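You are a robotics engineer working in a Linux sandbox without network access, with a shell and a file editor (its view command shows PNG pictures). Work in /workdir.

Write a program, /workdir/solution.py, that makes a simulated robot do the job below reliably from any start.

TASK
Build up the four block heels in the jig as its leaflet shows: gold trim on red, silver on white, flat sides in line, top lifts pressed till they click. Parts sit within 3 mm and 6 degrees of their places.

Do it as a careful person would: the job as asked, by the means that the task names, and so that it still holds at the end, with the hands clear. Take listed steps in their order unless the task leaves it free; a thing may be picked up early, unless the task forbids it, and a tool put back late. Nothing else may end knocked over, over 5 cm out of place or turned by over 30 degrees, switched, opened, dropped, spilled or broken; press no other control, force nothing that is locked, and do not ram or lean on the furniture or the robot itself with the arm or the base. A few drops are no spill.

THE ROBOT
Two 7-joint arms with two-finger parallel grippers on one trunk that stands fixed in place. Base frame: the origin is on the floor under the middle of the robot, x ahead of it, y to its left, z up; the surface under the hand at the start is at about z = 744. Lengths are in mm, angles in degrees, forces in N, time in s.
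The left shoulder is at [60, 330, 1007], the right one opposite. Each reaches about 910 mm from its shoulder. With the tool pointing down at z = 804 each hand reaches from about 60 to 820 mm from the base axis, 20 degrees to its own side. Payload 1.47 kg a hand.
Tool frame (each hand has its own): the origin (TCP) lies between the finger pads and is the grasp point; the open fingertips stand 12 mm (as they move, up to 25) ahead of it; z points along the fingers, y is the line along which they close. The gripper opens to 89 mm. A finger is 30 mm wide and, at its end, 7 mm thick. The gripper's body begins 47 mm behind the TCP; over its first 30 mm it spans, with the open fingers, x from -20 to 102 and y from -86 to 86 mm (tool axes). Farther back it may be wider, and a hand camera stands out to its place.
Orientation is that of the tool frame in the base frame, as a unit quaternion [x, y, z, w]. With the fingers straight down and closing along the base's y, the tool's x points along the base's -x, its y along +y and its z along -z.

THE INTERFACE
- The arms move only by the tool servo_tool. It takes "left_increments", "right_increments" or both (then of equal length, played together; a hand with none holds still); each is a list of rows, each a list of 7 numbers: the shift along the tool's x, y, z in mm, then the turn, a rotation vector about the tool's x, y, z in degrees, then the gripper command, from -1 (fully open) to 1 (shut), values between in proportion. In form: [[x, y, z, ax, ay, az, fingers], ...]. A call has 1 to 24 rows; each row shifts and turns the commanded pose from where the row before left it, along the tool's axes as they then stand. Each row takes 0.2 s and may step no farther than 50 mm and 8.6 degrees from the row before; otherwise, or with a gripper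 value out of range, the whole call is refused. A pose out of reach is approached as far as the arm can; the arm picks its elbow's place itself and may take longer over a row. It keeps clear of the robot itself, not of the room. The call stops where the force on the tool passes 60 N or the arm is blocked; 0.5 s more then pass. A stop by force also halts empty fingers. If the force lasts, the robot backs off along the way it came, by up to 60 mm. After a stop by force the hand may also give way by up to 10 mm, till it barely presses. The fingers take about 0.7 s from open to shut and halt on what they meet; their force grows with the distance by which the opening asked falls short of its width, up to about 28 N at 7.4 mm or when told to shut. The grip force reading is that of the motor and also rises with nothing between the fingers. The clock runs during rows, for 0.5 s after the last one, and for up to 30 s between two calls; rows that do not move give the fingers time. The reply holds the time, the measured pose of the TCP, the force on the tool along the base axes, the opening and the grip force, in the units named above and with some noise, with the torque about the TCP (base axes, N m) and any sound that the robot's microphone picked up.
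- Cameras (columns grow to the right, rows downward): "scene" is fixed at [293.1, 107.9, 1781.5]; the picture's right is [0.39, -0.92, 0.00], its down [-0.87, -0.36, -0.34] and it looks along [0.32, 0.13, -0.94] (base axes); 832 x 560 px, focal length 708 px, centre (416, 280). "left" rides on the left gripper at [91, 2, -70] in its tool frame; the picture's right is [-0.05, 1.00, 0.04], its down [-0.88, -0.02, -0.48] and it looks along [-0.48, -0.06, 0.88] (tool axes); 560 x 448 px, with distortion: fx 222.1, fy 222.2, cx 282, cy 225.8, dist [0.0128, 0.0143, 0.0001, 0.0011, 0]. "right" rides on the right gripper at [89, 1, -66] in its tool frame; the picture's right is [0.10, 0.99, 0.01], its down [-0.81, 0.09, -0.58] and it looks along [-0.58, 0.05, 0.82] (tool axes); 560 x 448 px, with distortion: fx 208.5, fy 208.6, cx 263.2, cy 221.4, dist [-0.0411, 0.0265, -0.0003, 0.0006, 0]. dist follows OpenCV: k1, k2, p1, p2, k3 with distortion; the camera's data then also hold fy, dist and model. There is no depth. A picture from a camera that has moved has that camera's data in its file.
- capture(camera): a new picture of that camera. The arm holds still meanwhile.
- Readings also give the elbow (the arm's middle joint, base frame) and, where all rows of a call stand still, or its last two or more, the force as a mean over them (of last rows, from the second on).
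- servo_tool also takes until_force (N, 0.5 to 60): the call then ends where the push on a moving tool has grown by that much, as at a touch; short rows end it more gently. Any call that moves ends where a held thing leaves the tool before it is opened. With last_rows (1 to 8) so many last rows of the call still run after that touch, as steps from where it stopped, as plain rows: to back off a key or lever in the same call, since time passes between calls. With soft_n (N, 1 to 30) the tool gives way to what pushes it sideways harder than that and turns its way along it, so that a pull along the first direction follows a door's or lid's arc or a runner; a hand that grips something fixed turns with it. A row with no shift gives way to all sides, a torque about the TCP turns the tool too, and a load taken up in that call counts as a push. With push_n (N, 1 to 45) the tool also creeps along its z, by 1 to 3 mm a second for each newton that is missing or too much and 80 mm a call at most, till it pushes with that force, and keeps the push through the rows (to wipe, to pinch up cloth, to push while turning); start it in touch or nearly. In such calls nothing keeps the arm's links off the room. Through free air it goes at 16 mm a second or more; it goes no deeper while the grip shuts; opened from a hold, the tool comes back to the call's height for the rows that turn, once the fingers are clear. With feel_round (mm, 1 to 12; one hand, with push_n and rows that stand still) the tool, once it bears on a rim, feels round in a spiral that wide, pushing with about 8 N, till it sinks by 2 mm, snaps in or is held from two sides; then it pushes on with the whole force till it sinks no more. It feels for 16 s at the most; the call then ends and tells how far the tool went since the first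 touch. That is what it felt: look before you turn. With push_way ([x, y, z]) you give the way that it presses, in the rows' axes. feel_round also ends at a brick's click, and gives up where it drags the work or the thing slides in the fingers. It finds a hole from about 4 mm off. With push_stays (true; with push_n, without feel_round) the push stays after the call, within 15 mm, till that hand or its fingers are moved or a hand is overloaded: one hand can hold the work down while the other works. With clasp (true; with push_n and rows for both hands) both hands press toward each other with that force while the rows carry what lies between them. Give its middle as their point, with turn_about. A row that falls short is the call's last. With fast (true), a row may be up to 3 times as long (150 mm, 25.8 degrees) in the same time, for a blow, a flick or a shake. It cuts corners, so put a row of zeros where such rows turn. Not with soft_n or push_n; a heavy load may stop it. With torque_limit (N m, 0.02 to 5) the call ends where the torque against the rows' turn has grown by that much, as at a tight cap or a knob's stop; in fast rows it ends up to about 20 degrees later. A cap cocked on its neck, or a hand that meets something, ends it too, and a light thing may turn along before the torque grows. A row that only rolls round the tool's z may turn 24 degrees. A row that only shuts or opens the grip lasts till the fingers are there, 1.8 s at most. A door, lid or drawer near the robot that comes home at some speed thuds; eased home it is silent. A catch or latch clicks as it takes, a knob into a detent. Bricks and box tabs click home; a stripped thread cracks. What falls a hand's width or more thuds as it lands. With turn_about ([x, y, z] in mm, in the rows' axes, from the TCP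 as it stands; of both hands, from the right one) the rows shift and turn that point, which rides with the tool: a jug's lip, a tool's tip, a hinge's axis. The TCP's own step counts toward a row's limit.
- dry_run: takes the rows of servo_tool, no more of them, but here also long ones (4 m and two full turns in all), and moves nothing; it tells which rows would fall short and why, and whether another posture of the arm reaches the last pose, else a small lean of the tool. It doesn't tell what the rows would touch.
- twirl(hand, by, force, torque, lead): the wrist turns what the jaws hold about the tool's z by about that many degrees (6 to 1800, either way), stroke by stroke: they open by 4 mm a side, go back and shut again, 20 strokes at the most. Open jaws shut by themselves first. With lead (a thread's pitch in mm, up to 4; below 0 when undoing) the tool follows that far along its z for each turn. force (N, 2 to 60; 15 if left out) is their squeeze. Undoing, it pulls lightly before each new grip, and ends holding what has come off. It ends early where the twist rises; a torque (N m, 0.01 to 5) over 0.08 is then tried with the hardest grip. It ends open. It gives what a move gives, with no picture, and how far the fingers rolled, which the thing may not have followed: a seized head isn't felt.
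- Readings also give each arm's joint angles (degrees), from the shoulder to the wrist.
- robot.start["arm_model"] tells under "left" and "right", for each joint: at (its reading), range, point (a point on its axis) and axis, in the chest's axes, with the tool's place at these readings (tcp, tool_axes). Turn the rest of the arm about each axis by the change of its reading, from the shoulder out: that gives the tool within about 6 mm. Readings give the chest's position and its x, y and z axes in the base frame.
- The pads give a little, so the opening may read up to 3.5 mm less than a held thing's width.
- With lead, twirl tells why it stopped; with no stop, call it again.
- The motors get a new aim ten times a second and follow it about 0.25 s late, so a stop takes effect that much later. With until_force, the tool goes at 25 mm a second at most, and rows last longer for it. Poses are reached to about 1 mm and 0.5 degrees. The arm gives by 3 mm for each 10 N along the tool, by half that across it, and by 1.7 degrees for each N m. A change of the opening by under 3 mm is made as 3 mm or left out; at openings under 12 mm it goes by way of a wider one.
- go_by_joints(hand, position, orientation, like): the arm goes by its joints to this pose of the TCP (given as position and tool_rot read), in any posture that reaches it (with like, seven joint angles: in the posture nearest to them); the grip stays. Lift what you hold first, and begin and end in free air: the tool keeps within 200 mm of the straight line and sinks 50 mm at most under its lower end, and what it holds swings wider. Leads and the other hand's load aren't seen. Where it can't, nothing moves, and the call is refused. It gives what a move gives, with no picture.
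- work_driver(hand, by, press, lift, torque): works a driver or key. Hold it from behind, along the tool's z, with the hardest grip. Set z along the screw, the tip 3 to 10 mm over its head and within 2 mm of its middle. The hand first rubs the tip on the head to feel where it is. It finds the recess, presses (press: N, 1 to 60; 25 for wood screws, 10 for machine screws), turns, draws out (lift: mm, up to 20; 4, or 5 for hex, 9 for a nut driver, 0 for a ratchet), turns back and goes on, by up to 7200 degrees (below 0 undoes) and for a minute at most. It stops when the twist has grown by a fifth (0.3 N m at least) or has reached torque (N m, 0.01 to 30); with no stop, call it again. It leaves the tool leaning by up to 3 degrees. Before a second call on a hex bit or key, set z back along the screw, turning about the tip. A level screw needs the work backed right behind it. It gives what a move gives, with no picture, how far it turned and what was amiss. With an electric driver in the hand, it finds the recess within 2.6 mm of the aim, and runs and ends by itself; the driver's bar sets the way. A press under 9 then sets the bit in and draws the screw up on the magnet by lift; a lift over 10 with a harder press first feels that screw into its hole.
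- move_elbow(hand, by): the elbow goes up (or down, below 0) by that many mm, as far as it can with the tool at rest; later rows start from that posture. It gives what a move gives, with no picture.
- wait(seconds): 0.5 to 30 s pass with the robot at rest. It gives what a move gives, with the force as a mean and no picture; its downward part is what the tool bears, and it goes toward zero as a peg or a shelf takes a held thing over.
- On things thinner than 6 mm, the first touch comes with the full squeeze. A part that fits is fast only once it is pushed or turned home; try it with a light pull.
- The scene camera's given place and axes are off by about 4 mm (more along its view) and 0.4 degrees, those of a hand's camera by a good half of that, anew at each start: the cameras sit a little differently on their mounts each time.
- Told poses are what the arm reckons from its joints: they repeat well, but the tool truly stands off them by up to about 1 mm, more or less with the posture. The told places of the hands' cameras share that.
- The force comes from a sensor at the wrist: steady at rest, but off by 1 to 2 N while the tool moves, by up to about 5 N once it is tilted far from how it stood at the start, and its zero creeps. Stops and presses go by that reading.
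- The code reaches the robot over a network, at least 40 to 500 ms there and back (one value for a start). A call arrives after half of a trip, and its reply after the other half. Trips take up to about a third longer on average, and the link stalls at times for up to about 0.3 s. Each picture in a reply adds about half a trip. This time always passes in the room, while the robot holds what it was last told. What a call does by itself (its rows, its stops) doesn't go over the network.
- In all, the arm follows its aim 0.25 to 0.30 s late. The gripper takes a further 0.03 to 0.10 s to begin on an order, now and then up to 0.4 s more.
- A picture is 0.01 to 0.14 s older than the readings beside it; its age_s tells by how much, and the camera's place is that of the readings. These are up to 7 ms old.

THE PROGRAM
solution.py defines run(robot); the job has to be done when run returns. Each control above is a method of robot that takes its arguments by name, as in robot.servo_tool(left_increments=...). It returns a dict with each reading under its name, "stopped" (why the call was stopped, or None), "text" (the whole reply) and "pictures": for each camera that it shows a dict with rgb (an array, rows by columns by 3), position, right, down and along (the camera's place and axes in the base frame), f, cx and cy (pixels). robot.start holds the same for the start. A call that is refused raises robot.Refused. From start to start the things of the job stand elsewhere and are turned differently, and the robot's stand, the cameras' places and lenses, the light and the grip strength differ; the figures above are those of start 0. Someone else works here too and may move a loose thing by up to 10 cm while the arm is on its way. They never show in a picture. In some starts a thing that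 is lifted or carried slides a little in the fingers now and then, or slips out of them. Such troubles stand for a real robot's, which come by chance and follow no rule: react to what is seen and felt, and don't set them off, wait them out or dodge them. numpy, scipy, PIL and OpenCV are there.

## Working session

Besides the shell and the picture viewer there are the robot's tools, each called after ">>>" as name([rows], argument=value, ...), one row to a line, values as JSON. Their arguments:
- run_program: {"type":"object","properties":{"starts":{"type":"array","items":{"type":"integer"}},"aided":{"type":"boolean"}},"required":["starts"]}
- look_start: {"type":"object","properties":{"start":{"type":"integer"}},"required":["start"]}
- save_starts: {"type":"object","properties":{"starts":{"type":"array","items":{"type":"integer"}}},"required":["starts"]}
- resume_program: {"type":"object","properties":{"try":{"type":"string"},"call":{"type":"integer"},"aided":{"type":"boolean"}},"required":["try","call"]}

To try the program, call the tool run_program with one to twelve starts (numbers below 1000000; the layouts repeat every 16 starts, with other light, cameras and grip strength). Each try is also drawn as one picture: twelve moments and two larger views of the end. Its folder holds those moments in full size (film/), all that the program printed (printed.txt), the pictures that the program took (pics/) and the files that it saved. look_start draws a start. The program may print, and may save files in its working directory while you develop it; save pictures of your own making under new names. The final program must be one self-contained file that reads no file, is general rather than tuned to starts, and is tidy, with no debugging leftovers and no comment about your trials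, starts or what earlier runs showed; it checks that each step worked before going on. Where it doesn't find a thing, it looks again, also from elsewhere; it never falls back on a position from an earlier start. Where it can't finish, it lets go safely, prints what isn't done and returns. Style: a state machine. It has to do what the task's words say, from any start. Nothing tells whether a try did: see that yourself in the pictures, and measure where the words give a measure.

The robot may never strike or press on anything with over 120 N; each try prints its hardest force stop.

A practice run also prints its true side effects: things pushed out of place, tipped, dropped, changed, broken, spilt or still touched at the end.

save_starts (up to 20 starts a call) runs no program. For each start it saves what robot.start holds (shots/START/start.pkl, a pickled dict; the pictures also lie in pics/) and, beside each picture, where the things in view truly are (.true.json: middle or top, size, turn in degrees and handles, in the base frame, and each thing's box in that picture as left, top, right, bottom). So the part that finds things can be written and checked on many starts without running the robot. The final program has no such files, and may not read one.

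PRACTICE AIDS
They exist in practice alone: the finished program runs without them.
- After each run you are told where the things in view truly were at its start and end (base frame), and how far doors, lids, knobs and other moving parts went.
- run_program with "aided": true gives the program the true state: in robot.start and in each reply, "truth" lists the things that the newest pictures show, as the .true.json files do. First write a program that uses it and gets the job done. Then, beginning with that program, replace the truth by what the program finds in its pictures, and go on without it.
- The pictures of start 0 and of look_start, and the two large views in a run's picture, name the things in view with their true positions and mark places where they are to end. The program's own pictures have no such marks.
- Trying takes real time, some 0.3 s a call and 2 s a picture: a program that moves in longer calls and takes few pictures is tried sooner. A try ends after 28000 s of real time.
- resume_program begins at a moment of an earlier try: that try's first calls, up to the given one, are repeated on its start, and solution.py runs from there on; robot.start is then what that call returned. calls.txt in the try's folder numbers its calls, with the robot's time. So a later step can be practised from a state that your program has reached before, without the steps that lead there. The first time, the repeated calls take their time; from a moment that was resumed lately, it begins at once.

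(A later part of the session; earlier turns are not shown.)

```bash
cd /workdir && cat src/30_fit.py src/35_plan.py src/37_bench.py
```

```text
# ---------------------------------------------- fitting shapes to pictures

def edge_pixels(view, shape, pose, screens=()):
    """A shape's visible edge points: their indices, pixels and normals in the picture."""
    eye = view.eye
    seen = shape.edges_seen(carry(inverse(pose), eye), view.focal[0])
    points = carry(pose, shape.edges[seen, 0])
    pixels = view.project(points)
    run = view.project(points + shape.edges[seen, 1] @ pose[:3, :3].T) - pixels
    keep = view.shows(pixels)
    keep &= np.linalg.norm(run, axis=1) > 0.3 * view.focal[0] / norm(place_of(pose) - eye)
    for other, other_pose in screens:
        back = inverse(other_pose)
        keep &= ~other.hides(carry(back, points), carry(back, eye), margin=0.8)
    return seen[keep], pixels[keep], unit(run[keep, ::-1] * [1, -1])


def find_edges(view, pixels, normals, reach):
    """How far along its normal each point's edge lies, and how clear that edge is."""
    offsets = np.arange(-reach - 1.5, reach + 1.6, 0.5)
    line = pixels[:, None] + offsets[:, None] * normals[:, None]
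    along = (normals[:, ::-1] * [1, -1])[:, None]
    profile = sum(sample(view.smooth, line + k * along) for k in (-1, 0, 1)) / 3
    slope = np.linalg.norm(profile[:, 2:] - profile[:, :-2], axis=2)
    before, here, after = slope[:, :-2], slope[:, 1:-1], slope[:, 2:]
    offsets = offsets[2:-2]
    merit = np.sqrt(here) * np.exp(-0.5 * (offsets / reach) ** 2)
    merit *= (here >= before) & (here > after)
    rows, best = np.arange(len(pixels)), merit.argmax(1)
    before, here, after = before[rows, best], here[rows, best], after[rows, best]
    fine = 0.25 * (after - before) / np.maximum(2 * here - before - after, 1e-6)
    clearness = np.clip((here - 3) / 9, 0, 1) * (merit[rows, best] > 0)
    return offsets[best] + np.clip(fine, -0.5, 0.5), clearness


def adjust(sightings, values, leeway, reaches=(5, 3, 2, 2), screens=()):
    """Adjust values till the shapes' edges lie on the pictures' edges.

    sightings(values) lists (view, shape, pose); leeway tells how far each value may be
    off.  Returns the values, and for each sighting the share of its edges that matched.
    """
    first, leeway = np.array(values, float), np.asarray(leeway, float)
    values, shares = first.copy(), []
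    for reach in reaches:
        matches = []
        for view, shape, pose in sightings(values):
            seen, pixels, normals = edge_pixels(view, shape, pose, screens)
            matches.append((seen, pixels, normals, *find_edges(view, pixels, normals, reach)))

        def travel(trial):
            return np.concatenate([
                ((view.project(carry(pose, shape.edges[seen, 0])) - pixels) * normals).sum(1)
                for (view, shape, pose), (seen, pixels, normals, _, _)
                in zip(sightings(trial), matches)])

        slopes = np.column_stack([travel(values + step) / 1e-5 for step in np.diag(leeway) * 1e-5])
        wanted = np.concatenate([match[3] for match in matches])
        clearness = np.concatenate([match[4] for match in matches])
        step = np.zeros(len(values))
        for width in np.geomspace(reach, 0.25 * reach, 5):
            weights = clearness / (1 + ((wanted - slopes @ step) / width) ** 2) ** 2
            step = np.linalg.solve((slopes.T * weights) @ slopes + np.eye(len(values)),
                                   slopes.T @ (weights * wanted) - (values - first) / leeway)
        values += step * leeway
        matched = (np.abs(wanted - slopes @ step) < 1.0) * np.minimum(2 * clearness, 1)
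        ends = np.cumsum([len(match[0]) for match in matches])[:-1]
        shares = [part.mean() if len(part) > 7 else np.nan for part in np.split(matched, ends)]
    sightings(values)
    return values, np.array(shares)




def edge_scores(view, shape, pose, offsets, screens=()):
    """How much edge the picture has along a shape's edges, for each offset of the shape."""
    _, pixels, normals = edge_pixels(view, shape, pose, screens)
    moves = view.project(place_of(pose) + offsets) - view.project(place_of(pose))
    places, along = pixels + moves[:, None], normals[:, ::-1] * [1, -1]
    across, aside = (np.linalg.norm(sample(view.smooth, places + step)
                                    - sample(view.smooth, places - step), axis=-1)
                     for step in (0.8 * normals, 0.8 * along))
    return ((across - aside) / (across + aside + 15)).sum(1) / (len(pixels) + 5)


def refit(views, shape, pose, leeway, reaches=(4, 3, 2, 2), screens=(), axes=np.eye(4)):
    """A shape's pose fitted to pictures, and the share of its edges that matched.

    leeway holds three shifts and three turns, along and about the given axes.
    """
    frame = moved_to(axes, place_of(pose))

    def posed(values):
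        return frame @ shift(*values[:3]) @ turn(values[3:]) @ inverse(frame) @ pose

    values, shares = adjust(lambda trial: [(view, shape, posed(trial)) for view in views],
                            np.zeros(6), leeway, reaches, screens)
    shares = shares[np.isfinite(shares)]
    return posed(values), float(shares.mean()) if len(shares) else 0.0


def search(views, shape, poses, offsets, screens=()):
    """The poses, each at its best offset and with its score, the best first."""
    found = []
    for pose in poses:
        scores = np.mean([edge_scores(view, shape, pose, offsets, screens) for view in views], 0)
        found.append((scores.max(), shift(*offsets[scores.argmax()]) @ pose))
    return sorted(found, key=lambda item: -item[0])


# ------------------------------------------------- the bench seen from above

BENCH_LOW, BENCH_HIGH = np.array([180, -640]), np.array([1000, 920])
ROUGH_LEVEL, TALLEST = 744.0, 250


def level_grid(low, high, cell, z):
    xs, ys = (np.arange(a, b, cell) for a, b in zip(low[:2], high[:2]))
    return np.stack(np.meshgrid(xs, ys, z, indexing="ij"), -1)[:, :, 0]


def offsets_within(reach, step):
    grid = level_grid((-reach, -reach), (reach + step / 2,) * 2, step, 0.0).reshape(-1, 3)
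    return grid[np.linalg.norm(grid, axis=1) < reach + step / 2]


def nearest_views(views, point, count):
    showing = [view for view in views if view.shows(view.project(point), 8)]
    return sorted(showing, key=lambda view: norm(view.eye - point))[:count]


def blend(views, points, layer):
    """The median of a picture layer at the points, over the three nearest views of each."""
    values, distances = [], []
    for view in views:
        pixels = view.project(points)
        values.append(sample(layer(view), pixels))
        distances.append(np.where(view.shows(pixels),
                                  np.linalg.norm(points - view.eye, axis=-1), np.inf))
    order = np.argsort(distances, 0)[:3]
    values = np.take_along_axis(np.array(values), order, 0)
    seen = np.isfinite(np.take_along_axis(np.array(distances), order, 0))
    return np.median(np.where(seen, values, values[0]), 0) * seen[0]


def ring(image, radius):
    """Twelve values from a ring round each cell, the lowest first."""
    steps = np.round(circle(radius, 0, corners=12)[:, :2]).astype(int)
    return np.sort([np.roll(image, step, (0, 1)) for step in steps], 0)


def peaks(score, apart, count, least):
    """The grid indices of the highest peaks that lie some cells apart."""
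    score, found = score.copy(), []
    while len(found) < count and score.max() > least:
        row, column = np.unravel_index(score.argmax(), score.shape)
        found.append((row, column))
        cv2.circle(score, (int(column), int(row)), round(apart), least, -1)
    return found


def oblongs(image, grid, length, width, count):
    """The poses of the oblongs (long along y) that stand out most from their surroundings."""
    cell = grid[1, 0, 0] - grid[0, 0, 0]
    span = np.arange(-round(0.62 * length / cell), round(0.62 * length / cell) + 1) * cell
    offsets = np.stack(np.meshgrid(span, span, 0, indexing="ij"), -1)[:, :, 0]
    yaws, scores = np.arange(-90, 90, 2), []
    for yaw in yaws:
        outside = (np.abs(carry(turn(-Z * yaw), offsets))[..., :2] - (width / 2, length / 2)).max(2)
        inner, rim = np.clip(0.5 - outside / cell, 0, 1), 1.0 * (np.abs(outside - 14) < 10)
        scores.append(cv2.filter2D(image, -1, inner / inner.sum() - rim / rim.sum(),
                                   borderType=cv2.BORDER_REPLICATE))
    best, turns = np.max(scores, 0), yaws[np.argmax(scores, 0)]
    return [upright(grid[at], turns[at]) for at in peaks(best, 0.4 * length / cell, count, 0.2)]


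def cells_of(points):
    """The indices of points in a map of the bench with cells of a millimetre."""
    cells = np.clip(np.round(points[..., :2]), BENCH_LOW, BENCH_HIGH - 1) - BENCH_LOW
    return tuple(np.moveaxis(cells.astype(int), -1, 0))


def heights_of(things, level):
    """A map of how high the things stand above the bench."""
    heights = np.zeros(BENCH_HIGH - BENCH_LOW, np.uint8)
    for thing in things:
        corners = carry(thing.pose, thing.shape.corners)
        feet = level_grid(np.floor(corners.min(0)), corners.max(0), 1, level).reshape(-1, 3)
        tops = thing.shape.exits(*(carry(inverse(thing.pose), feet + Z * z) for z in (0, TALLEST)))
        heights[cells_of(feet)] = np.maximum(heights[cells_of(feet)], np.round(tops * TALLEST))
    return heights


class Relief:
    """What stands on the bench, for telling how much room the hand has."""

    MARGINS = np.array([-1, 0, 1, 2, 3, 5, 8, 12, 18, 26, 36])

    def __init__(self, heights, level):
        self.level = level
        layers = itertools.accumulate(np.diff(self.MARGINS[1:]), grown, initial=heights)
        self.layers = np.stack(list(layers), -1)

    def room(self, points):
        """How far a cloud of points is from anything as high as they are; -1 if inside it."""
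        free = self.layers[cells_of(points)] < points[..., 2:] - self.level
        return self.MARGINS[free.all(-2).sum(-1)]


# ------------------------------------------------------ what is on the bench

SURE_SCORE, SURE_SHARE = 0.34, 0.66
TRIM_FOR = {"red": "gold", "white": "silver"}


def tints_at(views, points):
    """The median tint at some points in each view that shows them without glare."""
    tints = [np.zeros(2)]
    for view in views:
        pixels = view.project(points)
        usable = view.shows(pixels) & (sample(view.smooth, pixels).min(1) < 235)
        if usable.sum() > 2:
            tints.append(np.median(sample(view.tint, pixels[usable]), 0))
    return np.array(tints)


class Bench:
    """What the robot knows of the jig, the parts and the other things."""

    def __init__(self):
        self.scale, self.level = 1.0, ROUGH_LEVEL
        self.jig, self.labels, self.things = None, [], []
        self.top = np.ones(BENCH_HIGH - BENCH_LOW, np.uint8)
        self.clutter = self.top * TALLEST

    def relief(self, without=None):
        things = [thing for thing in self.things if thing is not without]
        return Relief(np.maximum(self.clutter, heights_of(things, self.level)), self.level)

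    def screens(self, thing):
        """The bodies that may hide some of a thing."""
        span = np.abs(thing.shape.corners).max()
        return [other.body for other in self.things if other is not thing and norm(
            other.place - thing.place) < span + np.abs(other.shape.corners).max() + 50]

    def nest(self, number):
        return self.jig.pose @ shift(y=(1.5 - number) * NEST_PITCH * self.scale)

    def set_jig(self, values):
        self.scale, self.level = values[4], values[2] - JIG_THICKNESS * values[4]
        self.jig = Thing("jig", self.scale, upright(values[:3], values[3]))
        self.things = [self.jig]

    def find_jig(self, views):
        grid = level_grid(BENCH_LOW, BENCH_HIGH, 4, self.level + JIG_THICKNESS / 2)
        grey = blend(views, grid, lambda view: (1 - view.mat) * (np.abs(view.blueness) < 0.35))
        offsets = np.vstack([offsets_within(15, 2.5) + Z * z for z in range(-20, 25, 4)])
        found = []
        for plate, scale in itertools.product(oblongs(grey, grid, 350, 110, 2),
                                              np.arange(0.9, 1.16, 0.05)):
            near = nearest_views(views, place_of(plate), 3)
            poses = [plate @ turn(Z * yaw) @ shift(6) for yaw in (-2, 0, 2, 178, 180, 182)]
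            if len(near) > 1:
                score, pose = search(near, SHAPES["jig"].scaled(scale), poses, offsets)[0]
                found.append((score, [*place_of(pose), yaw_of(pose), scale]))
        if not found or max(found)[0] < 0.28:
            raise Trouble("the jig is not in sight")
        self.set_jig(max(found)[1])

    def calibrate(self, views, mount_errors):
        """Fit the jig's place and size together with how the cameras sit on their mounts."""
        def sightings(values):
            self.set_jig(values)
            for error, part in zip(mount_errors, values[5:].reshape(-1, 6)):
                error[:] = part
            return [(view, *self.jig.body) for view in views]

        adjust(sightings, [*self.jig.place, yaw_of(self.jig.pose), self.scale,
                           *np.ravel(mount_errors)],
               [6, 6, 12, 1, 0.03] + [2, 2, 3, 0.25, 0.25, 0.25] * 2, (7, 5, 4, 3, 2, 2))

    def read_labels(self, views):
        """The labels of the red nests are red."""
        rim = [(x, y, 0) for x in np.linspace(LABEL_X[0] + 2, LABEL_X[1] - 2, 4) for y in (-18, 18)]
        redness = [-tints_at(views, carry(self.nest(number), np.array(rim) * self.scale))[:, 0].min()
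                   for number in range(4)]
        self.labels = ["red" if red > np.median(redness) else "white" for red in redness]

    def carve(self, views):
        """A map of how high things may stand: it is free wherever the mat is seen through."""
        grid = level_grid(BENCH_LOW + 1.5, BENCH_HIGH, 4, self.level)
        heights = np.full(grid.shape[:2], TALLEST, np.uint8)
        for height in (0, 1, 6, 12, 18, 25, 32, 40, 50, 60, 75, 90, 110, 130, 150, 175, 200):
            points, shown, bare = grid[heights == TALLEST] + Z * height, 0, 0
            for view in views:
                pixels = view.project(points)
                shown = shown + view.shows(pixels)
                bare = bare + (view.shows(pixels) & (sample(view.mat, pixels) > 0.5))
            free = (bare > 1) | ((bare > 0) & (shown < 4) & (height > 0))
            heights[heights == TALLEST] = np.where(free, height, TALLEST)
        return np.kron(heights, np.ones((4, 4), np.uint8))

    def map_clutter(self, views):
        """Map the bench top and the other things on it; the wide ones are leaning leaflets."""
        heights = self.carve(views)
        mat = cv2.findNonZero(grown(np.uint8(heights == 0), -10))
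        self.top = cv2.fillConvexPoly(np.zeros_like(heights), cv2.convexHull(mat), 1)
        heights[(self.top == 0) | (grown(heights_of(self.things, self.level), 5) > 0)] = 0
        leaflets = grown(grown(np.uint8(heights > 40), -50), 75) > 0
        slopes = np.where(leaflets, 2 * np.cumsum(leaflets & (heights > 0), 0), TALLEST)
        tall = grown(grown(np.uint8((heights > 100) & ~leaflets), -6), 26)
        heights = grown(grown(np.uint8(np.minimum(heights, slopes)), -9), 11)
        self.clutter = np.maximum(heights, tall * TALLEST)

    def find_oblong(self, kind, views, layer):
        """The best match of a long thing among the oblongs of its colour."""
        shape = SHAPES[kind].scaled(self.scale)
        width, length, height = np.ptp(shape.corners, axis=0)
        grid = level_grid(BENCH_LOW, BENCH_HIGH, 4, self.level + height)
        image = blend(views, grid, lambda view: np.float32(layer(view))) * self.top[cells_of(grid)]
        matches = [self.match(kind, views, [pose @ upright(-Z * height, yaw) for yaw in range(-2, 3)], 8)
                   for pose in oblongs(image, grid, length, width, 3)]
        return [match for match in matches if match]

    def match(self, kind, views, poses, reach):
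        """The score and the thing that fit the pictures best near some poses, if any does."""
        thing = Thing(kind, self.scale, poses[0])
        views, screens = nearest_views(views, thing.place, 3), self.screens(thing)
        if len(views) < 2:
            return None
        rocking = 3 if kind == "lift" else 0.1
        fits = [refit(views, thing.shape, pose, (3, 3, 0.5, rocking, rocking, 10), (3, 2, 2), screens)
                for _, pose in search(views, thing.shape, poses, offsets_within(reach, 1.5))[:6]]
        fits = [pose for pose, share in fits if share > SURE_SHARE]
        for score, thing.pose in search(views, thing.shape, fits, np.zeros((1, 3)), screens)[:1]:
            thing.colour = self.colour_of(thing, views)
            return (score, thing) if score > SURE_SCORE else None

    def colour_of(self, thing, views):
        if thing.kind == "heel":
            flank = carry(thing.pose, circle(HEEL_TOP * self.scale, HEEL_HEIGHT / 4))
            return "red" if tints_at(views, flank)[:, 0].min() < -0.45 else "white"
        if thing.kind == "trim":
            face = carry(thing.pose, circle(11, TRIM_HEIGHT) * self.scale)
            return "gold" if tints_at(views, face)[:, 1].max() > 0.25 else "silver"
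        return None

    def rests(self, kind):
        """The ways in which a part lies at the origin, grouped by the height of its top."""
        if kind != "lift":
            return [(HEIGHTS[kind], [np.eye(4)])]
        tilted = [shift(z=9.5 * self.scale) @ turn(LIFT_TILT * carry(turn(Z * way), Y))
                  for way in (180, 93, -93, 45, -45, 0)]
        return [(15.0, tilted), (LIFT_RACK[2] + LIFT_HEIGHT, [shift(z=LIFT_RACK[2] * self.scale)])]

    def find_round(self, kind, views):
        """The matches of a heel or a trim plate at dark holes, or of a lift at black spots."""
        matches = []
        for height, rests in self.rests(kind):
            grid = level_grid(BENCH_LOW, BENCH_HIGH, 2, self.level + height * self.scale)
            if kind == "lift":
                black = cv2.blur(blend(views, grid, lambda view: view.blackness), (3, 3))
                marks, reach = np.minimum(ring(black, 4)[1], black) - ring(black, 14)[7], 8
            else:
                shade = cv2.blur(blend(views, grid, lambda view: view.shade), (3, 3))
                marks, reach = ring(shade, 5.5)[1] - shade, 4
            marks *= self.top[cells_of(grid)] * (grown(self.clutter, -30)[cells_of(grid)] == 0)
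            for at in peaks(marks * self.vacant(grid), 12, 24, 0.2):
                poses = [upright((*grid[at][:2], self.level), yaw) @ shift(*-5 * rest[:2, 2]) @ rest
                         for yaw in range(0, 360, 15) for rest in rests]
                matches.append(self.match(kind, views, poses, reach))
        return [match for match in matches if match]

    def find(self, kind, views, wanted):
        """Add the best matches of a kind that are not known yet, till so many are known."""
        if kind == "keeper":
            matches = self.find_oblong(kind, views, lambda view: view.blueness > 0.3)
        elif "rack" in kind:
            matches = self.find_oblong(kind, views, lambda view: (view.blueness < -0.3) & (
                np.abs(view.tint[..., 0] + 0.36) < 0.24))
        else:
            matches = self.find_round(kind, views)
        for score, thing in sorted(matches, key=lambda match: -match[0]):
            if self.vacant(thing.place) and len(self.all_of(kind)) < wanted:
                self.things.append(thing)
        return matches

    def vacant(self, points):
        """Whether no part is known to lie at the points."""
        places = [thing.place[:2] for thing in self.things if thing.kind in ("heel", "trim", "lift")]
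        return np.all([np.linalg.norm(points[..., :2] - place, axis=-1) > 24 for place in places], 0)

    def all_of(self, kind):
        return [thing for thing in self.things if thing.kind == kind]
```

```bash
cd /workdir && cat src/40_arm.py src/50_grasp.py src/60_move.py
```

```text
# ------------------------------------------------------------------- arms

TOOL_DOWN = np.diag([1.0, -1.0, -1.0, 1.0])
JOINT_POINTS = 75 * unit(box_points([((-1, 1),) * 3], 0.7))


class Arm:
    """One arm with its gripper and camera; readings is shared by both arms."""

    def __init__(self, robot, side, readings):
        self.robot, self.side, self.readings = robot, side, readings
        self.model = robot.start["arm_model"][side]
        self.chest = np.array(robot.start["chest position"])
        points, axes, tool = self.chain(np.zeros(7))
        self.shoulder, self.sense = points[1], np.sign(axes[0][2])
        self.upper_arm, self.forearm = (points[3] - points[1])[::2], (points[5] - points[3])[::2]
        self.wrist_offset, self.hand_length = np.abs(place_of(tool) - points[5])[::2]
        self.mount_error = np.zeros(6)
        self.camera = inverse(self.pose) @ View(robot.start["pictures"][side], np.zeros(6)).pose
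        self.aim, self.grip, self.hold = self.pose, -1.0, None

    @property
    def pose(self):
        pose = shift(*self.readings[self.side + "_position"])
        pose[:3, :3] = Rotation.from_quat(self.readings[self.side + "_tool_rot"]).as_matrix()
        return pose

    @property
    def gap(self):
        return self.readings[self.side + "_finger_gap"]

    @property
    def force(self):
        return np.array(self.readings[self.side + "_force"])

    @property
    def joints(self):
        return np.array(self.readings[self.side + "_joint angles"])

    def chain(self, joints):
        """The joints' points and axes, and the tool's pose, at these joint angles."""
        motion, points, axes = shift(*self.chest), [], []
        for angle, at, point, axis in zip(joints, *map(self.model.get, ("at", "point", "axis"))):
            points.append(carry(motion, point))
            axes.append(motion[:3, :3] @ axis)
            pivot = shift(*point)
            motion = motion @ pivot @ turn(unit(axis) * (angle - at)) @ inverse(pivot)
        tool = shift(*self.model["tcp"])
        tool[:3, :3] = np.transpose(self.model["tool_axes"])
        return np.array(points), np.array(axes), motion @ tool

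    def posture(self, pose):
        """Elbow-up joint angles for a pose, and how much farther the arm could stretch."""
        down = pose[:3, 2]
        neck = place_of(pose) - self.hand_length * down - self.shoulder
        upper, fore = norm(self.upper_arm), norm(self.forearm)
        along = unit(neck * [1, 1, 0])
        for _ in range(8):
            outward = unit(along - down * (along @ down))
            wrist = neck - self.wrist_offset * outward
            span, swing = norm(wrist), math.atan2(wrist[1], wrist[0])
            slope = math.acos(wrist[2] / span)
            near, far = (math.acos(max(-1, min(1, (a * a + span * span - b * b) / (2 * a * span))))
                         for a, b in ((upper, fore), (fore, upper)))
            shoulder = slope - near - math.atan2(*self.upper_arm)
            pitch = slope + far - math.atan2(*self.forearm)
            along = np.array([math.sin(pitch) * math.cos(swing),
                              math.sin(pitch) * math.sin(swing), math.cos(pitch)])
        across = np.array([-math.sin(swing), math.cos(swing), 0])
        hinge = unit(np.cross(along, down))
        roll = math.atan2(np.cross(across, hinge) @ along, across @ hinge)
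        spin = math.atan2(-outward @ pose[:3, 1], outward @ pose[:3, 0])
        joints = np.degrees([swing, shoulder, 0, pitch - shoulder, roll,
                             math.acos(along @ down), spin])
        joints[::2] *= self.sense
        return joints, upper + fore - span

    def reaches(self, pose, spare=14):
        joints, stretch = self.posture(pose)
        return (stretch > spare and abs(joints[6]) < 168 and abs(joints[4]) < 100
                and 14 < joints[5] < 150 and joints[3] < 160)

    def bulk(self, pose, gap):
        """Points all over the hand, the wrist and the forearm with the tool at a pose."""
        points, axes, _ = self.chain(self.posture(pose)[0])
        back = axes[4] * np.sign(axes[4] @ (points[3] - points[5]))
        hand = hand_points(round(gap), tuple(place_of(self.camera)))
        return np.vstack([carry(pose, hand)]
                         + [points[5] + length * back + JOINT_POINTS for length in (0, 110, 220)])

    def azimuth(self, point):
        return bearing(point[:2] - self.shoulder[:2])

    def call(self, control, **arguments):
        reply = getattr(self.robot, control)(**arguments)
        self.readings.update(reply)
        return reply

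    def rows(self, rows, **options):
        rows = [[*map(float, row), self.grip] for row in rows]
        return self.call("servo_tool", **{self.side + "_increments": rows}, **options)

    def swing(self, pose):
        """Go to a pose by the joints, with the elbow up."""
        try:
            reply = self.call("go_by_joints", hand=self.side, position=place_of(pose).tolist(),
                              orientation=Rotation.from_matrix(pose[:3, :3]).as_quat().tolist(),
                              like=self.posture(pose)[0].tolist())
        except self.robot.Refused as refusal:
            raise Trouble(f"the {self.side} arm finds no way: {refusal}") from refusal
        self.aim = pose
        if reply["stopped"] or norm(place_of(self.pose) - place_of(pose)) > 8:
            self.aim = self.pose
            raise Trouble(f"the {self.side} arm was stopped on its way")

    def slide(self, pose, stride=30.0, pause=0, **options):
        """Go to a pose along a straight line; returns the last reply."""
        start = self.aim
        way, twist = place_of(pose) - place_of(start), turn_of(inverse(start) @ pose)
        count = max(1, math.ceil(norm(way) / stride), math.ceil(norm(twist) / 7))
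        rows = [[*(way / count) @ (start @ turn(twist * k / count))[:3, :3], *twist / count]
                for k in range(count)] + [[0] * 6] * pause
        self.aim = pose
        for first in range(0, len(rows), 24):
            reply = self.rows(rows[first:first + 24], **options)
            if reply["stopped"]:
                gone = (place_of(self.pose) - place_of(start)) @ unit(way)
                self.aim = moved_to(start, place_of(start) + gone * unit(way))
                if norm(twist) > 0.5 or norm(place_of(self.aim) - place_of(self.pose)) > 3:
                    self.aim = self.pose
                break
        return reply

    def nudge(self, way, **options):
        return self.slide(shift(*way) @ self.aim, **options)

    def settle(self, pose, within=0.3, turned=0.4):
        """Creep till the measured pose lies right over the one wanted."""
        for _ in range(6):
            miss = place_of(pose) - place_of(self.pose)
            twist = turn_of(inverse(self.pose) @ pose)
            if norm(miss * [1, 1, 0.4]) < within and norm(twist) < turned:
                break
            self.rows([[*0.7 * miss @ pose[:3, :3], *0.7 * twist * (norm(twist) > turned / 2)],
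                       [0] * 6])
        self.aim = pose

    def open_to(self, gap):
        self.grip = float(np.clip(1 - 2 * gap / FULL_GAP, -1, 1))
        return self.rows([[0] * 6] * 2)

    def picture(self):
        view = View(self.robot.capture(camera=self.side)["pictures"][self.side], self.mount_error)
        view.mask_hand(self.pose, self.gap)
        return view




# ---------------------------------------------------------- choosing grasps

LEANS = (0, 8, -8, 16, -16, 25, -25, LIFT_TILT, -LIFT_TILT)


@dataclasses.dataclass
class Grasp:
    """The tool's pose in a part's frame, with the part's width and the opening for it."""

    tool: np.ndarray
    width: float
    opening: float
    cost: float
    exact: bool = True


def pinch(point, yaw, lean, width, inset=7.0):
    """The tool's pose with the edge of its fingertips through a point.

    When the tool leans, the point lies inset from the fingertips' lower corner.
    """
    aside = np.sign(lean) * (FINGER_HALF_WIDTH - inset)
    return upright(point, yaw) @ turn(-Y * lean) @ shift(aside, 0, tip_reach(width)) @ TOOL_DOWN


def grasps_of(kind, scale):
    """The ways of holding a part; one that is not exact only serves to put it elsewhere."""
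    if kind == "tube":
        width, top = 2 * TUBE_RADIUS * scale, TUBE_LENGTH * scale
        return [Grasp(pinch(Z * (top - 13 + abs(lean) / 9), yaw, lean, width, 13), width, 21,
                      abs(lean) / 20) for yaw in range(0, 360, 20) for lean in LEANS[:6]]
    if kind == "keeper":
        width = KEEPER_WIDTH * scale
        return [Grasp(shift(0, gap * NEST_PITCH * scale, 5 + abs(roll) / 6) @ turn(Y * roll)
                      @ pinch((0, 0, 0), yaw, 0, width), width, width + spare,
                      1.5 * abs(gap) + abs(roll) / 4 + 4 / spare, roll == 0)
                for yaw, gap, roll, spare in itertools.product(
                    (90, -90), (0, 1, -1), (0, 6, -6, 12, -12, 18, -18), (12, 6))]
    width = 2 * scale * {"heel": 19.0, "trim": TRIM_RADIUS, "lift": 16.2}[kind]
    grasps = []
    for yaw, lean, spare in itertools.product((0, 90, 180, 270), LEANS, (14, 7)):
        height = {"heel": 26 * scale, "trim": 1.8 + abs(lean) / 8.5, "lift": 1.8}[kind]
        if kind != "trim" or height < 5:
            grasps.append(Grasp(pinch(Z * height, yaw, lean, width), width, width + spare,
                                abs(lean) / (10 if kind == "trim" else 25) + 4 / spare))
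        if kind == "lift":
            grasps.append(Grasp(pinch(Z * 4.5, yaw, lean, width, 3), width, width + spare,
                                abs(lean) / 25 + 4 / spare + 2))
    if kind == "lift":
        grasps += [Grasp(pinch(Z * 2, yaw, lean, width, FINGER_HALF_WIDTH), width, width + 12, 2,
                         False) for yaw in (0, 90, 180, 270) for lean in (48, -48, 60, -60, 72, -72)]
    return grasps


def strain(arm, tool, gaps, relief, least=1):
    """How awkward a pose of the tool is; infinite where it is out of reach or has no room."""
    if not (arm.reaches(tool) and arm.reaches(shift(z=60) @ tool, 8)):
        return math.inf
    room = min(relief.room(arm.bulk(tool, gap)) for gap in gaps)
    if room < least:
        return math.inf
    joints, stretch = arm.posture(tool)
    return (4 / max(room, 0.5) + (180 - tilt_of(tool)) / 40 + (joints[6] / 170) ** 2
            + 12 / stretch)


class Planner:
    """Finds the arm, the grasp and the way of getting one part to where it belongs."""

    def __init__(self, bench, arms, part, seat):
        self.bench, self.part, self.seat = bench, part, seat
        self.relief = bench.relief(without=part)
        self.holds = list(itertools.product(arms, grasps_of(part.kind, bench.scale)))

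    def lying_cost(self, arm, grasp, pose, least=1):
        return grasp.cost + strain(arm, pose @ grasp.tool, (grasp.opening, grasp.width),
                                   self.relief, least)

    def seating(self, arm, grasp):
        """The cost and the pose of the easiest way round in which the part can be seated."""
        step = {"tube": 30, "keeper": 180}.get(self.part.kind, 360)
        above = shift(z={"keeper": 45, "tube": 15, "lift": 8}.get(self.part.kind, 1))
        seats = [self.seat @ turn(Z * yaw) for yaw in range(0, 360, step)]
        costs = [1.5 * strain(arm, above @ seat @ grasp.tool, [grasp.width + 8], self.relief)
                 if grasp.exact else math.inf for seat in seats]
        return min(costs), seats[np.argmin(costs)]

    def stopovers(self):
        """Poses in which the part could lie freely on the mat, the handiest first."""
        rest = moved_to(self.part.pose, Z * (self.part.place[2] - self.bench.level))
        if self.part.kind == "lift" and tilt_of(rest) < 15:
            rest = self.bench.rests("lift")[0][1][0]
        spots = level_grid(BENCH_LOW, BENCH_HIGH, 15, self.bench.level).reshape(-1, 3)
        spots = spots[grown(self.bench.top, -60)[cells_of(spots)] > 0]
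        detours = sum(np.linalg.norm(spots - end, axis=1)
                      for end in (self.part.place, place_of(self.seat)))
        outline = carry(rest, self.part.shape.edges[::3, 0]) * [1, 1, 0] + 3 * Z
        found = []
        for yaw in range(0, 360, 10 if self.part.kind == "keeper" else 30):
            rooms = self.relief.room(spots[:, None] + carry(turn(Z * yaw), outline))
            found += [(detour / 200 + 30 / room, upright(spot, yaw) @ rest)
                      for spot, detour, room in zip(spots, detours, rooms) if room >= 12]
        return sorted(found, key=lambda item: item[0])

    def best(self):
        """The arm, the grasp and the pose to bring the part to, and whether that is its seat."""
        picks = np.array([self.lying_cost(*hold, self.part.pose) for hold in self.holds])
        if not np.isfinite(picks).any():
            return None
        placings, seats = zip(*(self.seating(*hold) for hold in self.holds))
        first = np.argmin(picks + placings)
        least, plan = picks[first] + placings[first], (*self.holds[first], seats[first], True)
        if least < picks.min() + min(placings) + 6 or self.part.kind == "tube":
            return plan if math.isfinite(least) else None
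        seconds = np.argsort([cost + grasp.cost for cost, (_, grasp) in zip(placings, self.holds)])
        for cost, pose in self.stopovers()[:3000]:
            if cost + 6 + picks.min() + min(placings) > least:
                break
            onward = min(self.lying_cost(*self.holds[k], pose, 3) + placings[k] for k in seconds[:6])
            for k in np.argsort(picks)[:3] if math.isfinite(onward) else ():
                total = cost + picks[k] + self.lying_cost(*self.holds[k], pose) + onward
                if total < least:
                    least, plan = total, (*self.holds[k], pose, False)
        return plan if math.isfinite(least) else None


# ------------------------------------------------- moving about and looking

class Hands:
    """Both arms: one works over the bench while the other waits at its side."""

    def __init__(self, robot, bench):
        readings = dict(robot.start)
        self.arms = [Arm(robot, side, readings) for side in ("left", "right")]
        self.bench = bench

    def way_is_clear(self, arm, stops, relief, load):
        def room(pose):
            points = np.vstack([arm.bulk(pose, arm.gap), carry(pose, load)])
            return relief.room(points - 12 * Z)

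        needed = min(18, room(stops[0]) - 4, room(stops[-1]) - 4)
        postures = [arm.joints] + [arm.posture(stop)[0] for stop in stops[1:]]
        return all(room(arm.chain(joints)[2]) >= max(needed, 0)
                   for start, end in zip(postures, postures[1:])
                   for joints in np.linspace(start, end, 3 + int(np.abs(end - start).max() / 2))[1:-1])

    def raised(self, arm, pose, height, load):
        """The pose with all of the hand over a height, drawn in as far as the reach asks."""
        lowest = np.vstack([arm.bulk(pose, arm.gap), carry(pose, load)])[:, 2].min()
        pose = shift(z=max(0, self.bench.level + height - lowest)) @ pose
        for _ in range(20):
            if arm.posture(pose)[1] < 8:
                pose = shift(*10 * unit((arm.shoulder - place_of(pose))[:2])) @ pose
        return pose

    def travel(self, arm, pose, held=None):
        """Bring a hand to a pose by the lowest clear way."""
        relief = self.bench.relief(without=held)
        load = carry(arm.hold, held.shape.edges[::2, 0]) if held else np.zeros((1, 3))
        for height in (0, 70, 100, 140, 200, TALLEST + 25):
            stops = [arm.pose] + [self.raised(arm, end, height, load) for end in (arm.pose, pose)]
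            stops = [stop for stop, then in zip(stops[1:], stops[2:] + [pose])
                     if min(norm(place_of(stop - other)) for other in (then, stops[0])) > 5]
            if self.way_is_clear(arm, [arm.pose, *stops, pose], relief, load):
                break
        for stop in stops + [pose]:
            arm.swing(stop)

    def park(self, arm):
        side = np.sign(arm.shoulder[1])
        pose = upright(arm.shoulder + (90, 350 * side, 75), 75 * side) @ TOOL_DOWN
        if norm(place_of(arm.pose - pose)) > 30:
            self.travel(arm, pose)

    def go(self, arm, pose, held=None):
        for other in self.arms:
            if other is not arm:
                self.park(other)
        self.travel(arm, pose, held)

    def nearest(self, point):
        """The arm that gets at a point best; the one that is out already has a lead."""
        return min(self.arms, key=lambda arm: norm(point - arm.shoulder)
                   + 0.15 * norm(point - place_of(arm.pose)))

    def look(self, arm, point, distance, spin=0, lean=0, held=None):
        """A picture of a point, from as near the wished side as the arm can get."""
        relief = self.bench.relief(without=held)
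        changes = itertools.product((0, 40, 80, 130, 190), range(0, 50, 10), (0, 25, -25, 50, -50))
        for farther, leaner, turned in sorted(changes, key=lambda c: np.abs(c) @ (1, 3, 2)):
            pose = (upright(point, arm.azimuth(point)) @ turn(-Y * min(lean + leaner, 45))
                    @ turn(Z * (spin + turned)) @ shift(z=distance + farther) @ TOOL_DOWN)
            if arm.reaches(pose) and relief.room(arm.bulk(pose, arm.gap) - 25 * Z) >= 26:
                self.go(arm, pose, held)
                return arm.picture()
        raise Trouble(f"the {arm.side} hand cannot look at {np.round(point)}")

    def survey(self, aside=0):
        """Pictures of the whole bench, from over everything that stands on it."""
        views = []
        for arm, columns in zip(self.arms, ((160, 400, 640), (-320, -80))):
            for k, y in enumerate(columns):
                for x in (450, 740)[::(-1) ** k]:
                    eye = np.array([x, y]) - aside
                    pose = turn(Z * arm.azimuth(eye)) @ turn(-Y * 24) @ TOOL_DOWN
                    point = *(eye - place_of(pose @ arm.camera)[:2]), ROUGH_LEVEL + TALLEST + 40
                    self.go(arm, moved_to(pose, point))
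                    views.append(arm.picture())
        return views
```

```bash
cd /workdir && cat src/70_job.py dev/log.py dev/devjob.py build.sh; cat dv.py ld.py
```

```text
# ------------------------------------------------------------------ the job

@dataclasses.dataclass
class Fit:
    """How a kind of part goes in; the heights are those over its seat."""

    seat: float
    mouth: float
    release: float
    force: float


FITS = {"heel": Fit(0, 8, 0, 4), "keeper": Fit(0, PIN_HEIGHT, 13, 4),
        "tube": Fit(HEEL_HEIGHT + TUBE_OVER_HEEL - TUBE_LENGTH, TUBE_LENGTH - TUBE_OVER_HEEL, 12, 4),
        "trim": Fit(HEEL_HEIGHT, TUBE_OVER_HEEL, 0, 4),
        "lift": Fit(HEEL_HEIGHT + TRIM_HEIGHT, LIFT_PIN - 1, 0, 5)}


class Step:
    """One part's place in the leaflet's order."""

    def __init__(self, kind, nest):
        self.kind, self.nest = kind, nest
        self.part, self.done, self.troubles = None, False, 0

    def __str__(self):
        return self.kind if self.kind == "keeper" else f"{self.kind} {self.nest + 1}"


class Job:
    """The state machine: each state is a method that returns the next state."""

    def __init__(self, robot):
        self.bench = Bench()
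        self.hands = Hands(robot, self.bench)
        self.steps = [Step(kind, nest) for kind in FITS for nest in range(1 if kind == "keeper" else 4)]
        self.step, self.views = self.steps[0], []
        self.part = self.arm = self.grasp = self.goal = self.final = None

    def run(self):
        state = self.survey
        while state:
            try:
                state = state()
            except Trouble as trouble:
                print(f"{self.step}: {trouble}")
                raise

    # What the states share.

    def seat_of(self, step):
        bench = self.bench
        if step.kind == "keeper":
            return bench.jig.pose @ shift(PIN_X * bench.scale)
        seat = bench.nest(step.nest)
        if step.kind != "heel":
            seat[:2, 3] = self.steps[step.nest].part.place[:2]
        return seat @ shift(z=FITS[step.kind].seat * bench.scale)

    def colour_of(self, step):
        label = self.bench.labels[step.nest]
        return {"heel": label, "trim": TRIM_FOR[label]}.get(step.kind)

    def see_again(self, thing, views, reach=6):
        """Bring a thing's pose up to date; tells whether it is still about where it was."""
        screens = self.bench.screens(thing)
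        turns = {"keeper": (0,), "tube": (0,), "jig": (0,)}.get(thing.kind, (0, -8, 8))
        poses = [shift(*thing.place) @ turn(Z * yaw) @ shift(*-thing.place) @ thing.pose
                 for yaw in turns]
        _, pose = search(views[-1:], thing.shape, poses, offsets_within(reach, 0.75), screens)[0]
        rocking = 2 if tilt_of(pose) > 15 else 0.05
        leeway = 1.5, 1.5, 0.05 + rocking / 20, rocking, rocking, 0.01 if thing.kind == "tube" else 5
        pose, share = refit(views, thing.shape, pose, leeway, (3, 2, 2), screens)
        self.note("seen", thing, pose, share, views[-1])
        if share > 0.55:
            thing.pose = pose
        return share > 0.55

    def see_held(self, view, slid):
        """Bring the held part's pose in the fingers up to date."""
        arm, part = self.arm, self.part
        leeway = 1.5, 1, slid, 0.5, 4, 0.01 if part.kind == "tube" else 4
        axes = turn(Z * bearing(np.cross(view.tool[:3, 1], Z)))
        pose, share = refit([view], part.shape, view.tool @ arm.hold, leeway, axes=axes)
        self.note("held", part, pose, share, view)
        part.pose, arm.hold = pose, inverse(view.tool) @ pose
        return share

    def note(self, *facts):
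        pass

    # The states.

    def survey(self):
        self.views = self.hands.survey()
        self.bench.find_jig(self.views)
        self.bench.calibrate(self.views, [arm.mount_error for arm in self.hands.arms])
        self.bench.map_clutter(self.views)
        return self.measure_jig

    def measure_jig(self):
        bench = self.bench
        for arm in reversed(self.hands.arms):
            point = min((place_of(bench.nest(k)) for k in (0.5, 2.5)),
                        key=lambda point: norm(point - arm.shoulder))
            self.views += [self.hands.look(arm, point, 125, spin, lean)
                           for spin, lean in ((-100, 0), (0, 38), (0, 0), (100, 0))]
        bench.calibrate(self.views, [arm.mount_error for arm in self.hands.arms])
        bench.read_labels(self.views)
        return self.find_parts

    def find_parts(self):
        bench = self.bench
        for kind in ("tube rack", "lift rack", "keeper", "heel", "trim", "lift"):
            bench.find(kind, self.views, 4 if kind in ("heel", "trim", "lift") else 1)
        for rack, k in itertools.product(bench.all_of("tube rack"), range(4)):
            foot = np.array([0, (k - 1.5) * TUBE_PITCH, TUBE_OVER_BENCH - TUBE_LENGTH])
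            bench.things.append(Thing("tube", bench.scale, rack.pose @ shift(*foot * bench.scale)))
        bench.map_clutter(self.views)
        return self.choose

    def choose(self):
        waiting = [step for step in self.steps if not step.done]
        if not waiting:
            return self.finish
        self.step = step = waiting[0]
        loose = [thing for thing in self.bench.all_of(step.kind) if thing.colour == self.colour_of(step)
                 and all(thing is not other.part for other in self.steps)]
        self.part = step.part = step.part or max(loose, key=lambda thing: thing.place[1])
        plan = Planner(self.bench, self.hands.arms, self.part, self.seat_of(step)).best()
        if not plan:
            raise Trouble("no grasp")
        self.arm, self.grasp, self.goal, self.final = plan
        return self.approach

    def approach(self):
        arm, part, grasp = self.arm, self.part, self.grasp
        if part.kind == "keeper":
            self.see_again(part, [self.hands.look(arm, part.place, 160)])
        self.hands.go(arm, shift(z=60) @ part.pose @ grasp.tool)
        arm.open_to(grasp.opening)
        for height in (28, 0):
            if not self.see_again(part, [arm.picture()]):
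                raise Trouble("the part is gone")
            if height == 0:
                arm.settle(shift(z=28) @ part.pose @ grasp.tool, 0.6, 0.6)
            if arm.slide(shift(z=height) @ part.pose @ grasp.tool, 5, until_force=6)["stopped"]:
                raise Trouble("the fingers met something")
        return self.grip

    def grip(self):
        arm, part, grasp = self.arm, self.part, self.grasp
        arm.settle(part.pose @ grasp.tool, 0.6, 0.6)
        arm.open_to(0)
        if not -4.5 < arm.gap - grasp.width < 3:
            raise Trouble("the fingers did not get the part")
        arm.hold = inverse(arm.pose) @ part.pose
        arm.hold[1, 3] = inverse(grasp.tool)[1, 3]
        self.see_held(arm.picture(), 0.03)
        arm.nudge(Z * 60, stride=8)
        return self.carry_over if self.final else self.put_down

    def put_down(self):
        arm, part = self.arm, self.part
        self.hands.go(arm, shift(z=60) @ self.goal @ inverse(arm.hold), part)
        arm.nudge(-Z * 48)
        arm.nudge(-Z * 15, stride=3, until_force=3)
        part.pose = self.goal
        arm.open_to(self.grasp.opening)
        arm.nudge(Z * 60, stride=15)
        self.see_again(part, [arm.picture()])
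        return self.choose

    def carry_over(self):
        arm, part, bench = self.arm, self.part, self.bench
        over = FITS[part.kind].mouth + (50 if part.kind in ("heel", "keeper") else 30)
        self.hands.go(arm, shift(z=over) @ self.goal @ inverse(arm.hold), part)
        if part.kind in ("heel", "keeper", "tube"):
            arm.nudge(-Z * 20)
        view = arm.picture()
        self.see_held(view, 0.1)
        base = bench.jig if part.kind in ("heel", "keeper") else self.steps[self.step.nest].part
        self.see_again(base, [view], 3)
        seat = self.seat_of(self.step)
        self.goal = seat @ turn(Z * 30 * round((yaw_of(self.goal) - yaw_of(seat)) / 30))
        return self.insert

    def insert(self):
        arm, part, fit, scale = self.arm, self.part, FITS[self.part.kind], self.bench.scale
        tool = self.goal @ inverse(arm.hold)
        above = shift(z=fit.mouth * scale + 3) @ tool
        arm.slide(above, 6)
        arm.settle(above, turned=0.15 if part.kind == "keeper" else 0.5)
        self.note("above")
        arm.slide(shift(z=fit.release * scale or -3) @ tool, 2, until_force=fit.force)
        left = arm.pose[2, 3] - tool[2, 3]
        self.note("left", left)
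        if left > scale * (fit.mouth + fit.release) / 2:
            raise Trouble("it did not go in")
        return self.release

    def release(self):
        arm, part = self.arm, self.part
        arm.open_to(self.grasp.width + 8)
        arm.nudge(Z * (50 if part.kind in ("heel", "keeper") else 35), stride=10)
        part.pose = self.goal
        self.see_again(part, [arm.picture()], 3)
        self.step.done = part.kind != "lift"
        return self.choose if self.step.done else self.press

    def press(self):
        arm, part = self.arm, self.part
        top = carry(part.pose, Z * LIFT_HEIGHT * self.bench.scale)
        arm = self.arm = self.hands.nearest(top)
        tool = pinch(top, arm.azimuth(top), 0, 0)
        self.hands.go(arm, shift(z=25) @ tool)
        arm.open_to(0)
        arm.slide(shift(z=-5) @ tool, 3, until_force=3)
        outward = unit((top - arm.shoulder) * [1, 1, 0])
        gone = []
        for _ in range(16):
            gone.append(-2.5 * Z + 0.12 * arm.force * [1, 1, 0] - 0.8 * outward)
            reply = arm.nudge(gone[-1], pause=1)
            if "snap" in reply["text"] or arm.force[2] > 50:
                break
        arm.nudge(-np.sum(gone, 0), stride=4)
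        arm.nudge(Z * 35)
        self.step.done = True
        return self.choose

    def finish(self):
        for arm in self.hands.arms:
            self.hands.park(arm)


def run(robot):
    Job(robot).run()


import pickle, time
np.set_printoptions(precision=2, suppress=True, linewidth=170)
class Logged:
    def __init__(s, robot, verbose=False):
        s._r=robot; s.start=robot.start; s.Refused=robot.Refused; s.n=0; s.last=dict(robot.start); s.tag=''; s.verbose=verbose
        s.f=open('log.txt','w'); s.truth=robot.start.get('truth')
        for c in ('left','right','scene'):
            if c not in s.start['pictures']: s.start['pictures'][c]=robot.capture(camera=c)['pictures'][c]; s.n+=1
        pickle.dump({k:v for k,v in robot.start.items()},open('start.pkl','wb'))
    def note(s,*a):
        print('#',*a,file=s.f,flush=True)
    def __getattr__(s,name):
        def call(**kw):
            o=getattr(s._r,name)(**kw); s.n+=1
            if 'truth' in o: s.truth=o['truth']
            if name=='capture':
                d=dict(o); d['last']={k:v for k,v in s.last.items() if k not in('pictures','text','truth','arm_model')}
                pickle.dump(d,open(f"cap{s.n:04d}_{kw['camera']}_{s.tag}.pkl",'wb')); print(s.n,'capture',kw['camera'],s.tag,file=s.f,flush=True)
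            elif name!='dry_run':
                s.last.update(o); h=kw.get('hand') or ('right' if 'right_increments' in kw else 'left')
                rows=kw.get(h+'_increments'); opt={k:v for k,v in kw.items() if 'increments' not in k and k not in('hand','position','orientation','like')}
                extra=[l for l in o['text'].split('\n') if not l.startswith(('left','right','time','chest'))]
                print(s.n,o['time'],name[:5],h[0],np.sum(rows,0)[:3] if rows else '',opt or '','p',o[h+'_position'],'F',o[h+'_force'],'gap',o[h+'_finger_gap'],o[h+'_gripper_force'],' | '.join(e.replace('the force on the tool changed by as much as was asked; the commanded pose now lies on the row\'s line, as far along as the tool got','touch') for e in extra),file=s.f,flush=True)
            return o
        return call


import traceback
NAMES={'heel':'block heel','keeper':'keeper','tube':'tube','trim':'trim','lift':'lift'}
class DevJob(Job):
    def __init__(s, robot):
        super().__init__(robot); s.robot=robot; s.k=0
        for name in [n for n in vars(Job) if not n.startswith('_')]:
            f=getattr(s,name)
            if name!='run' and callable(f) and f.__code__.co_argcount==1 and name!='note' and not f.__doc__: setattr(s,name,s.wrapped(name,f))
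    def wrapped(s,name,f):
        def g():
            s.robot.tag=f'{s.step}'.replace(' ','')+'-'+name; t=time.process_time()
            if name=='choose': s.dump()
            s.robot.note('STATE',s.step,name,'call',s.robot.n)
            try: r=f()
            except Trouble as e: s.robot.note('TROUBLE',s.step,name,e); raise
            if name=='measure_jig': s.robot.note('jig',s.bench.jig.place,round(yaw_of(s.bench.jig.pose),2),'level',round(s.bench.level,2),'scale',round(s.bench.scale,3),*[a.mount_error for a in s.hands.arms],s.bench.labels)
            if name=='find_parts': s.robot.note('found',len(s.bench.things))
            if name=='choose' and s.grasp and s.part: s.robot.note('PLAN',s.step,s.arm.side,s.part.place,'lean',round(180-tilt_of(s.part.pose@s.grasp.tool)),round(180-tilt_of(s.goal@s.grasp.tool)),'yaw',round(yaw_of(s.grasp.tool)),'final' if s.final else f'RELAY {place_of(s.goal)}')
            return r
        g.__name__=name
        return g
    def dump(s):
        b=s.bench
        d=dict(jig=[*b.jig.place,yaw_of(b.jig.pose),b.scale],labels=b.labels,top=cv2.imencode('.png',b.top)[1],clutter=cv2.imencode('.png',b.clutter)[1],things=[(t.kind,t.pose,t.colour) for t in b.things[1:]],E=[a.mount_error for a in s.hands.arms],steps=[(b.things.index(t.part) if t.part in b.things else None,t.done) for t in s.steps])
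        pickle.dump(d,open(f'state{s.robot.n:04d}.pkl','wb'))
    def err(s,thing,pose):
        c=[t for t in (s.robot.truth or []) if NAMES.get(thing.kind,'#') in t['name']]
        if not c: return ''
        k=thing.shape.corners; mid=carry(pose,(k.min(0)+k.max(0))/2); t=min(c,key=lambda t:norm(mid-t['centre']))
        return f"true-est {np.round(t['centre']-mid,1)} yaw {wrap(t['yaw']+90-yaw_of(pose)) if thing.kind!='tube' else 0:.1f} tilt {t['tilt']}/{tilt_of(pose):.1f}"
    def note(s,what,*a):
        if what in('seen','held'):
            thing,pose,share,view=a; old=view.tool@s.arm.hold if what=='held' else thing.pose
            d=place_of(pose)-place_of(old); r=turn_of(pose@inverse(old))
            if what=='held': d=d@view.tool[:3,:3]; r=r@view.tool[:3,:3]
            s.robot.note(what,thing.kind,f'share {share:.2f} moved',d,'turned',r.round(1),s.err(thing,pose))
            im=cv2.resize(view.rgb,None,fx=2,fy=2,interpolation=cv2.INTER_CUBIC).clip(0,255).astype(np.uint8)
            for p in edge_pixels(view,thing.shape,pose,s.bench.screens(thing) if what=='seen' else ())[1]: cv2.circle(im,(int(round(2*p[0]+.5)),int(round(2*p[1]+.5))),1,(0,255,255),-1)
            if thing.kind not in('jig','keeper'): im=cv2.getRectSubPix(im,(280,280),tuple(map(float,2*view.project(carry(pose,thing.shape.corners.mean(0))))))
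            cv2.imwrite(f'ov{s.robot.n:04d}_{s.robot.tag}_{what}_{thing.kind}.jpg',im[...,::-1])
        elif what=='above': s.robot.note('miss',place_of(s.arm.pose)-place_of(s.arm.aim))
        else: s.robot.note(what,*a)
def run(robot):
    robot=Logged(robot)
    try: DevJob(robot).run()
    except Exception: print(traceback.format_exc()[-900:])
#!/bin/sh
# dev build; "./build.sh final" gives the clean program
cd /workdir
if [ "$1" = final ]; then cat src/*.py > solution.py; else cat src/*.py dev/log.py dev/devjob.py $1 > solution.py; fi
python3 -c "import solution"
import glob,pickle,sys,time
for _f in sorted(glob.glob('/workdir/src/*.py')): exec(compile(open(_f).read(),_f,'exec'))
from ld import *
np.set_printoptions(precision=2, suppress=True, linewidth=170)
def ortho(v,x0,x1,y0,y1,z,res):
    xs=np.arange(x1,x0,-res);ys=np.arange(y1,y0,-res)
    P=np.stack([*np.meshgrid(xs,ys,indexing='ij'),np.full((len(xs),len(ys)),z)],-1)
    px=v.project(P); return (sample(v.rgb,px)*v.shows(px)[...,None]).astype(np.uint8)
def overlay(view,items,centre=None,r=50,size=300,screens=()):
    if centre is None: c=view.middle
    else: c=view.project(np.array(centre,float))
    x0,y0=c[0]-r,c[1]-r; k=size/(2*r)
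    im=cv2.warpAffine(view.rgb,np.array([[k,0,-k*x0],[0,k,-k*y0]]),(size,size),flags=cv2.INTER_CUBIC).clip(0,255).astype(np.uint8)
    for shape,pose in items:
        _,px,_=edge_pixels(view,shape,pose,screens)
        for p in px: cv2.circle(im,(int(round((p[0]-x0)*k)),int(round((p[1]-y0)*k))),1 if k>2.5 else 0,(0,255,255),-1)
    return im
def tool(last,h):
    P=shift(*last[h+'_position']); P[:3,:3]=Rotation.from_quat(last[h+'_tool_rot']).as_matrix(); return P
def mkview(o,E=None):
    c=list(o['pictures'])[0]; v=View(pic(o),E[c] if E else np.zeros(6)); v.cam=c
    if c!='scene': v.mask_hand(tool(o['last'],c),o['last'][c+'_finger_gap'])
    return v
def startview(s,c):
    st=pickle.load(open(f'shots/{s}/start.pkl','rb')); return mkview({'pictures':{c:st['pictures'][c]},'last':st})
def showmat(v,s=0.6):
    im=v.rgb.copy(); im[v.mat>0]=im[v.mat>0]*0.3+[0,0,150]; im[v.unhidden==0]=im[v.unhidden==0]*.8+[50,0,0]
    return cv2.resize(im.clip(0,255).astype(np.uint8),(336,250),interpolation=cv2.INTER_AREA)
import pickle,glob,numpy as np,cv2
def caps(run,tag='*'):
    return [pickle.load(open(f,'rb')) for f in sorted(glob.glob(f'runs/{run}*/cap*_{tag}.pkl'))]
def pic(o): return list(o['pictures'].values())[0]
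def grid(ims,cols,out):
    h=max(i.shape[0] for i in ims);w=max(i.shape[1] for i in ims)
    M=np.zeros((h*((len(ims)+cols-1)//cols),w*cols,3),np.uint8)
    for k,i in enumerate(ims):
        if i.ndim==2: i=np.dstack([i]*3)
        M[k//cols*h:k//cols*h+i.shape[0],k%cols*w:k%cols*w+i.shape[1]]=i
    cv2.imwrite(out,M[...,::-1])
```

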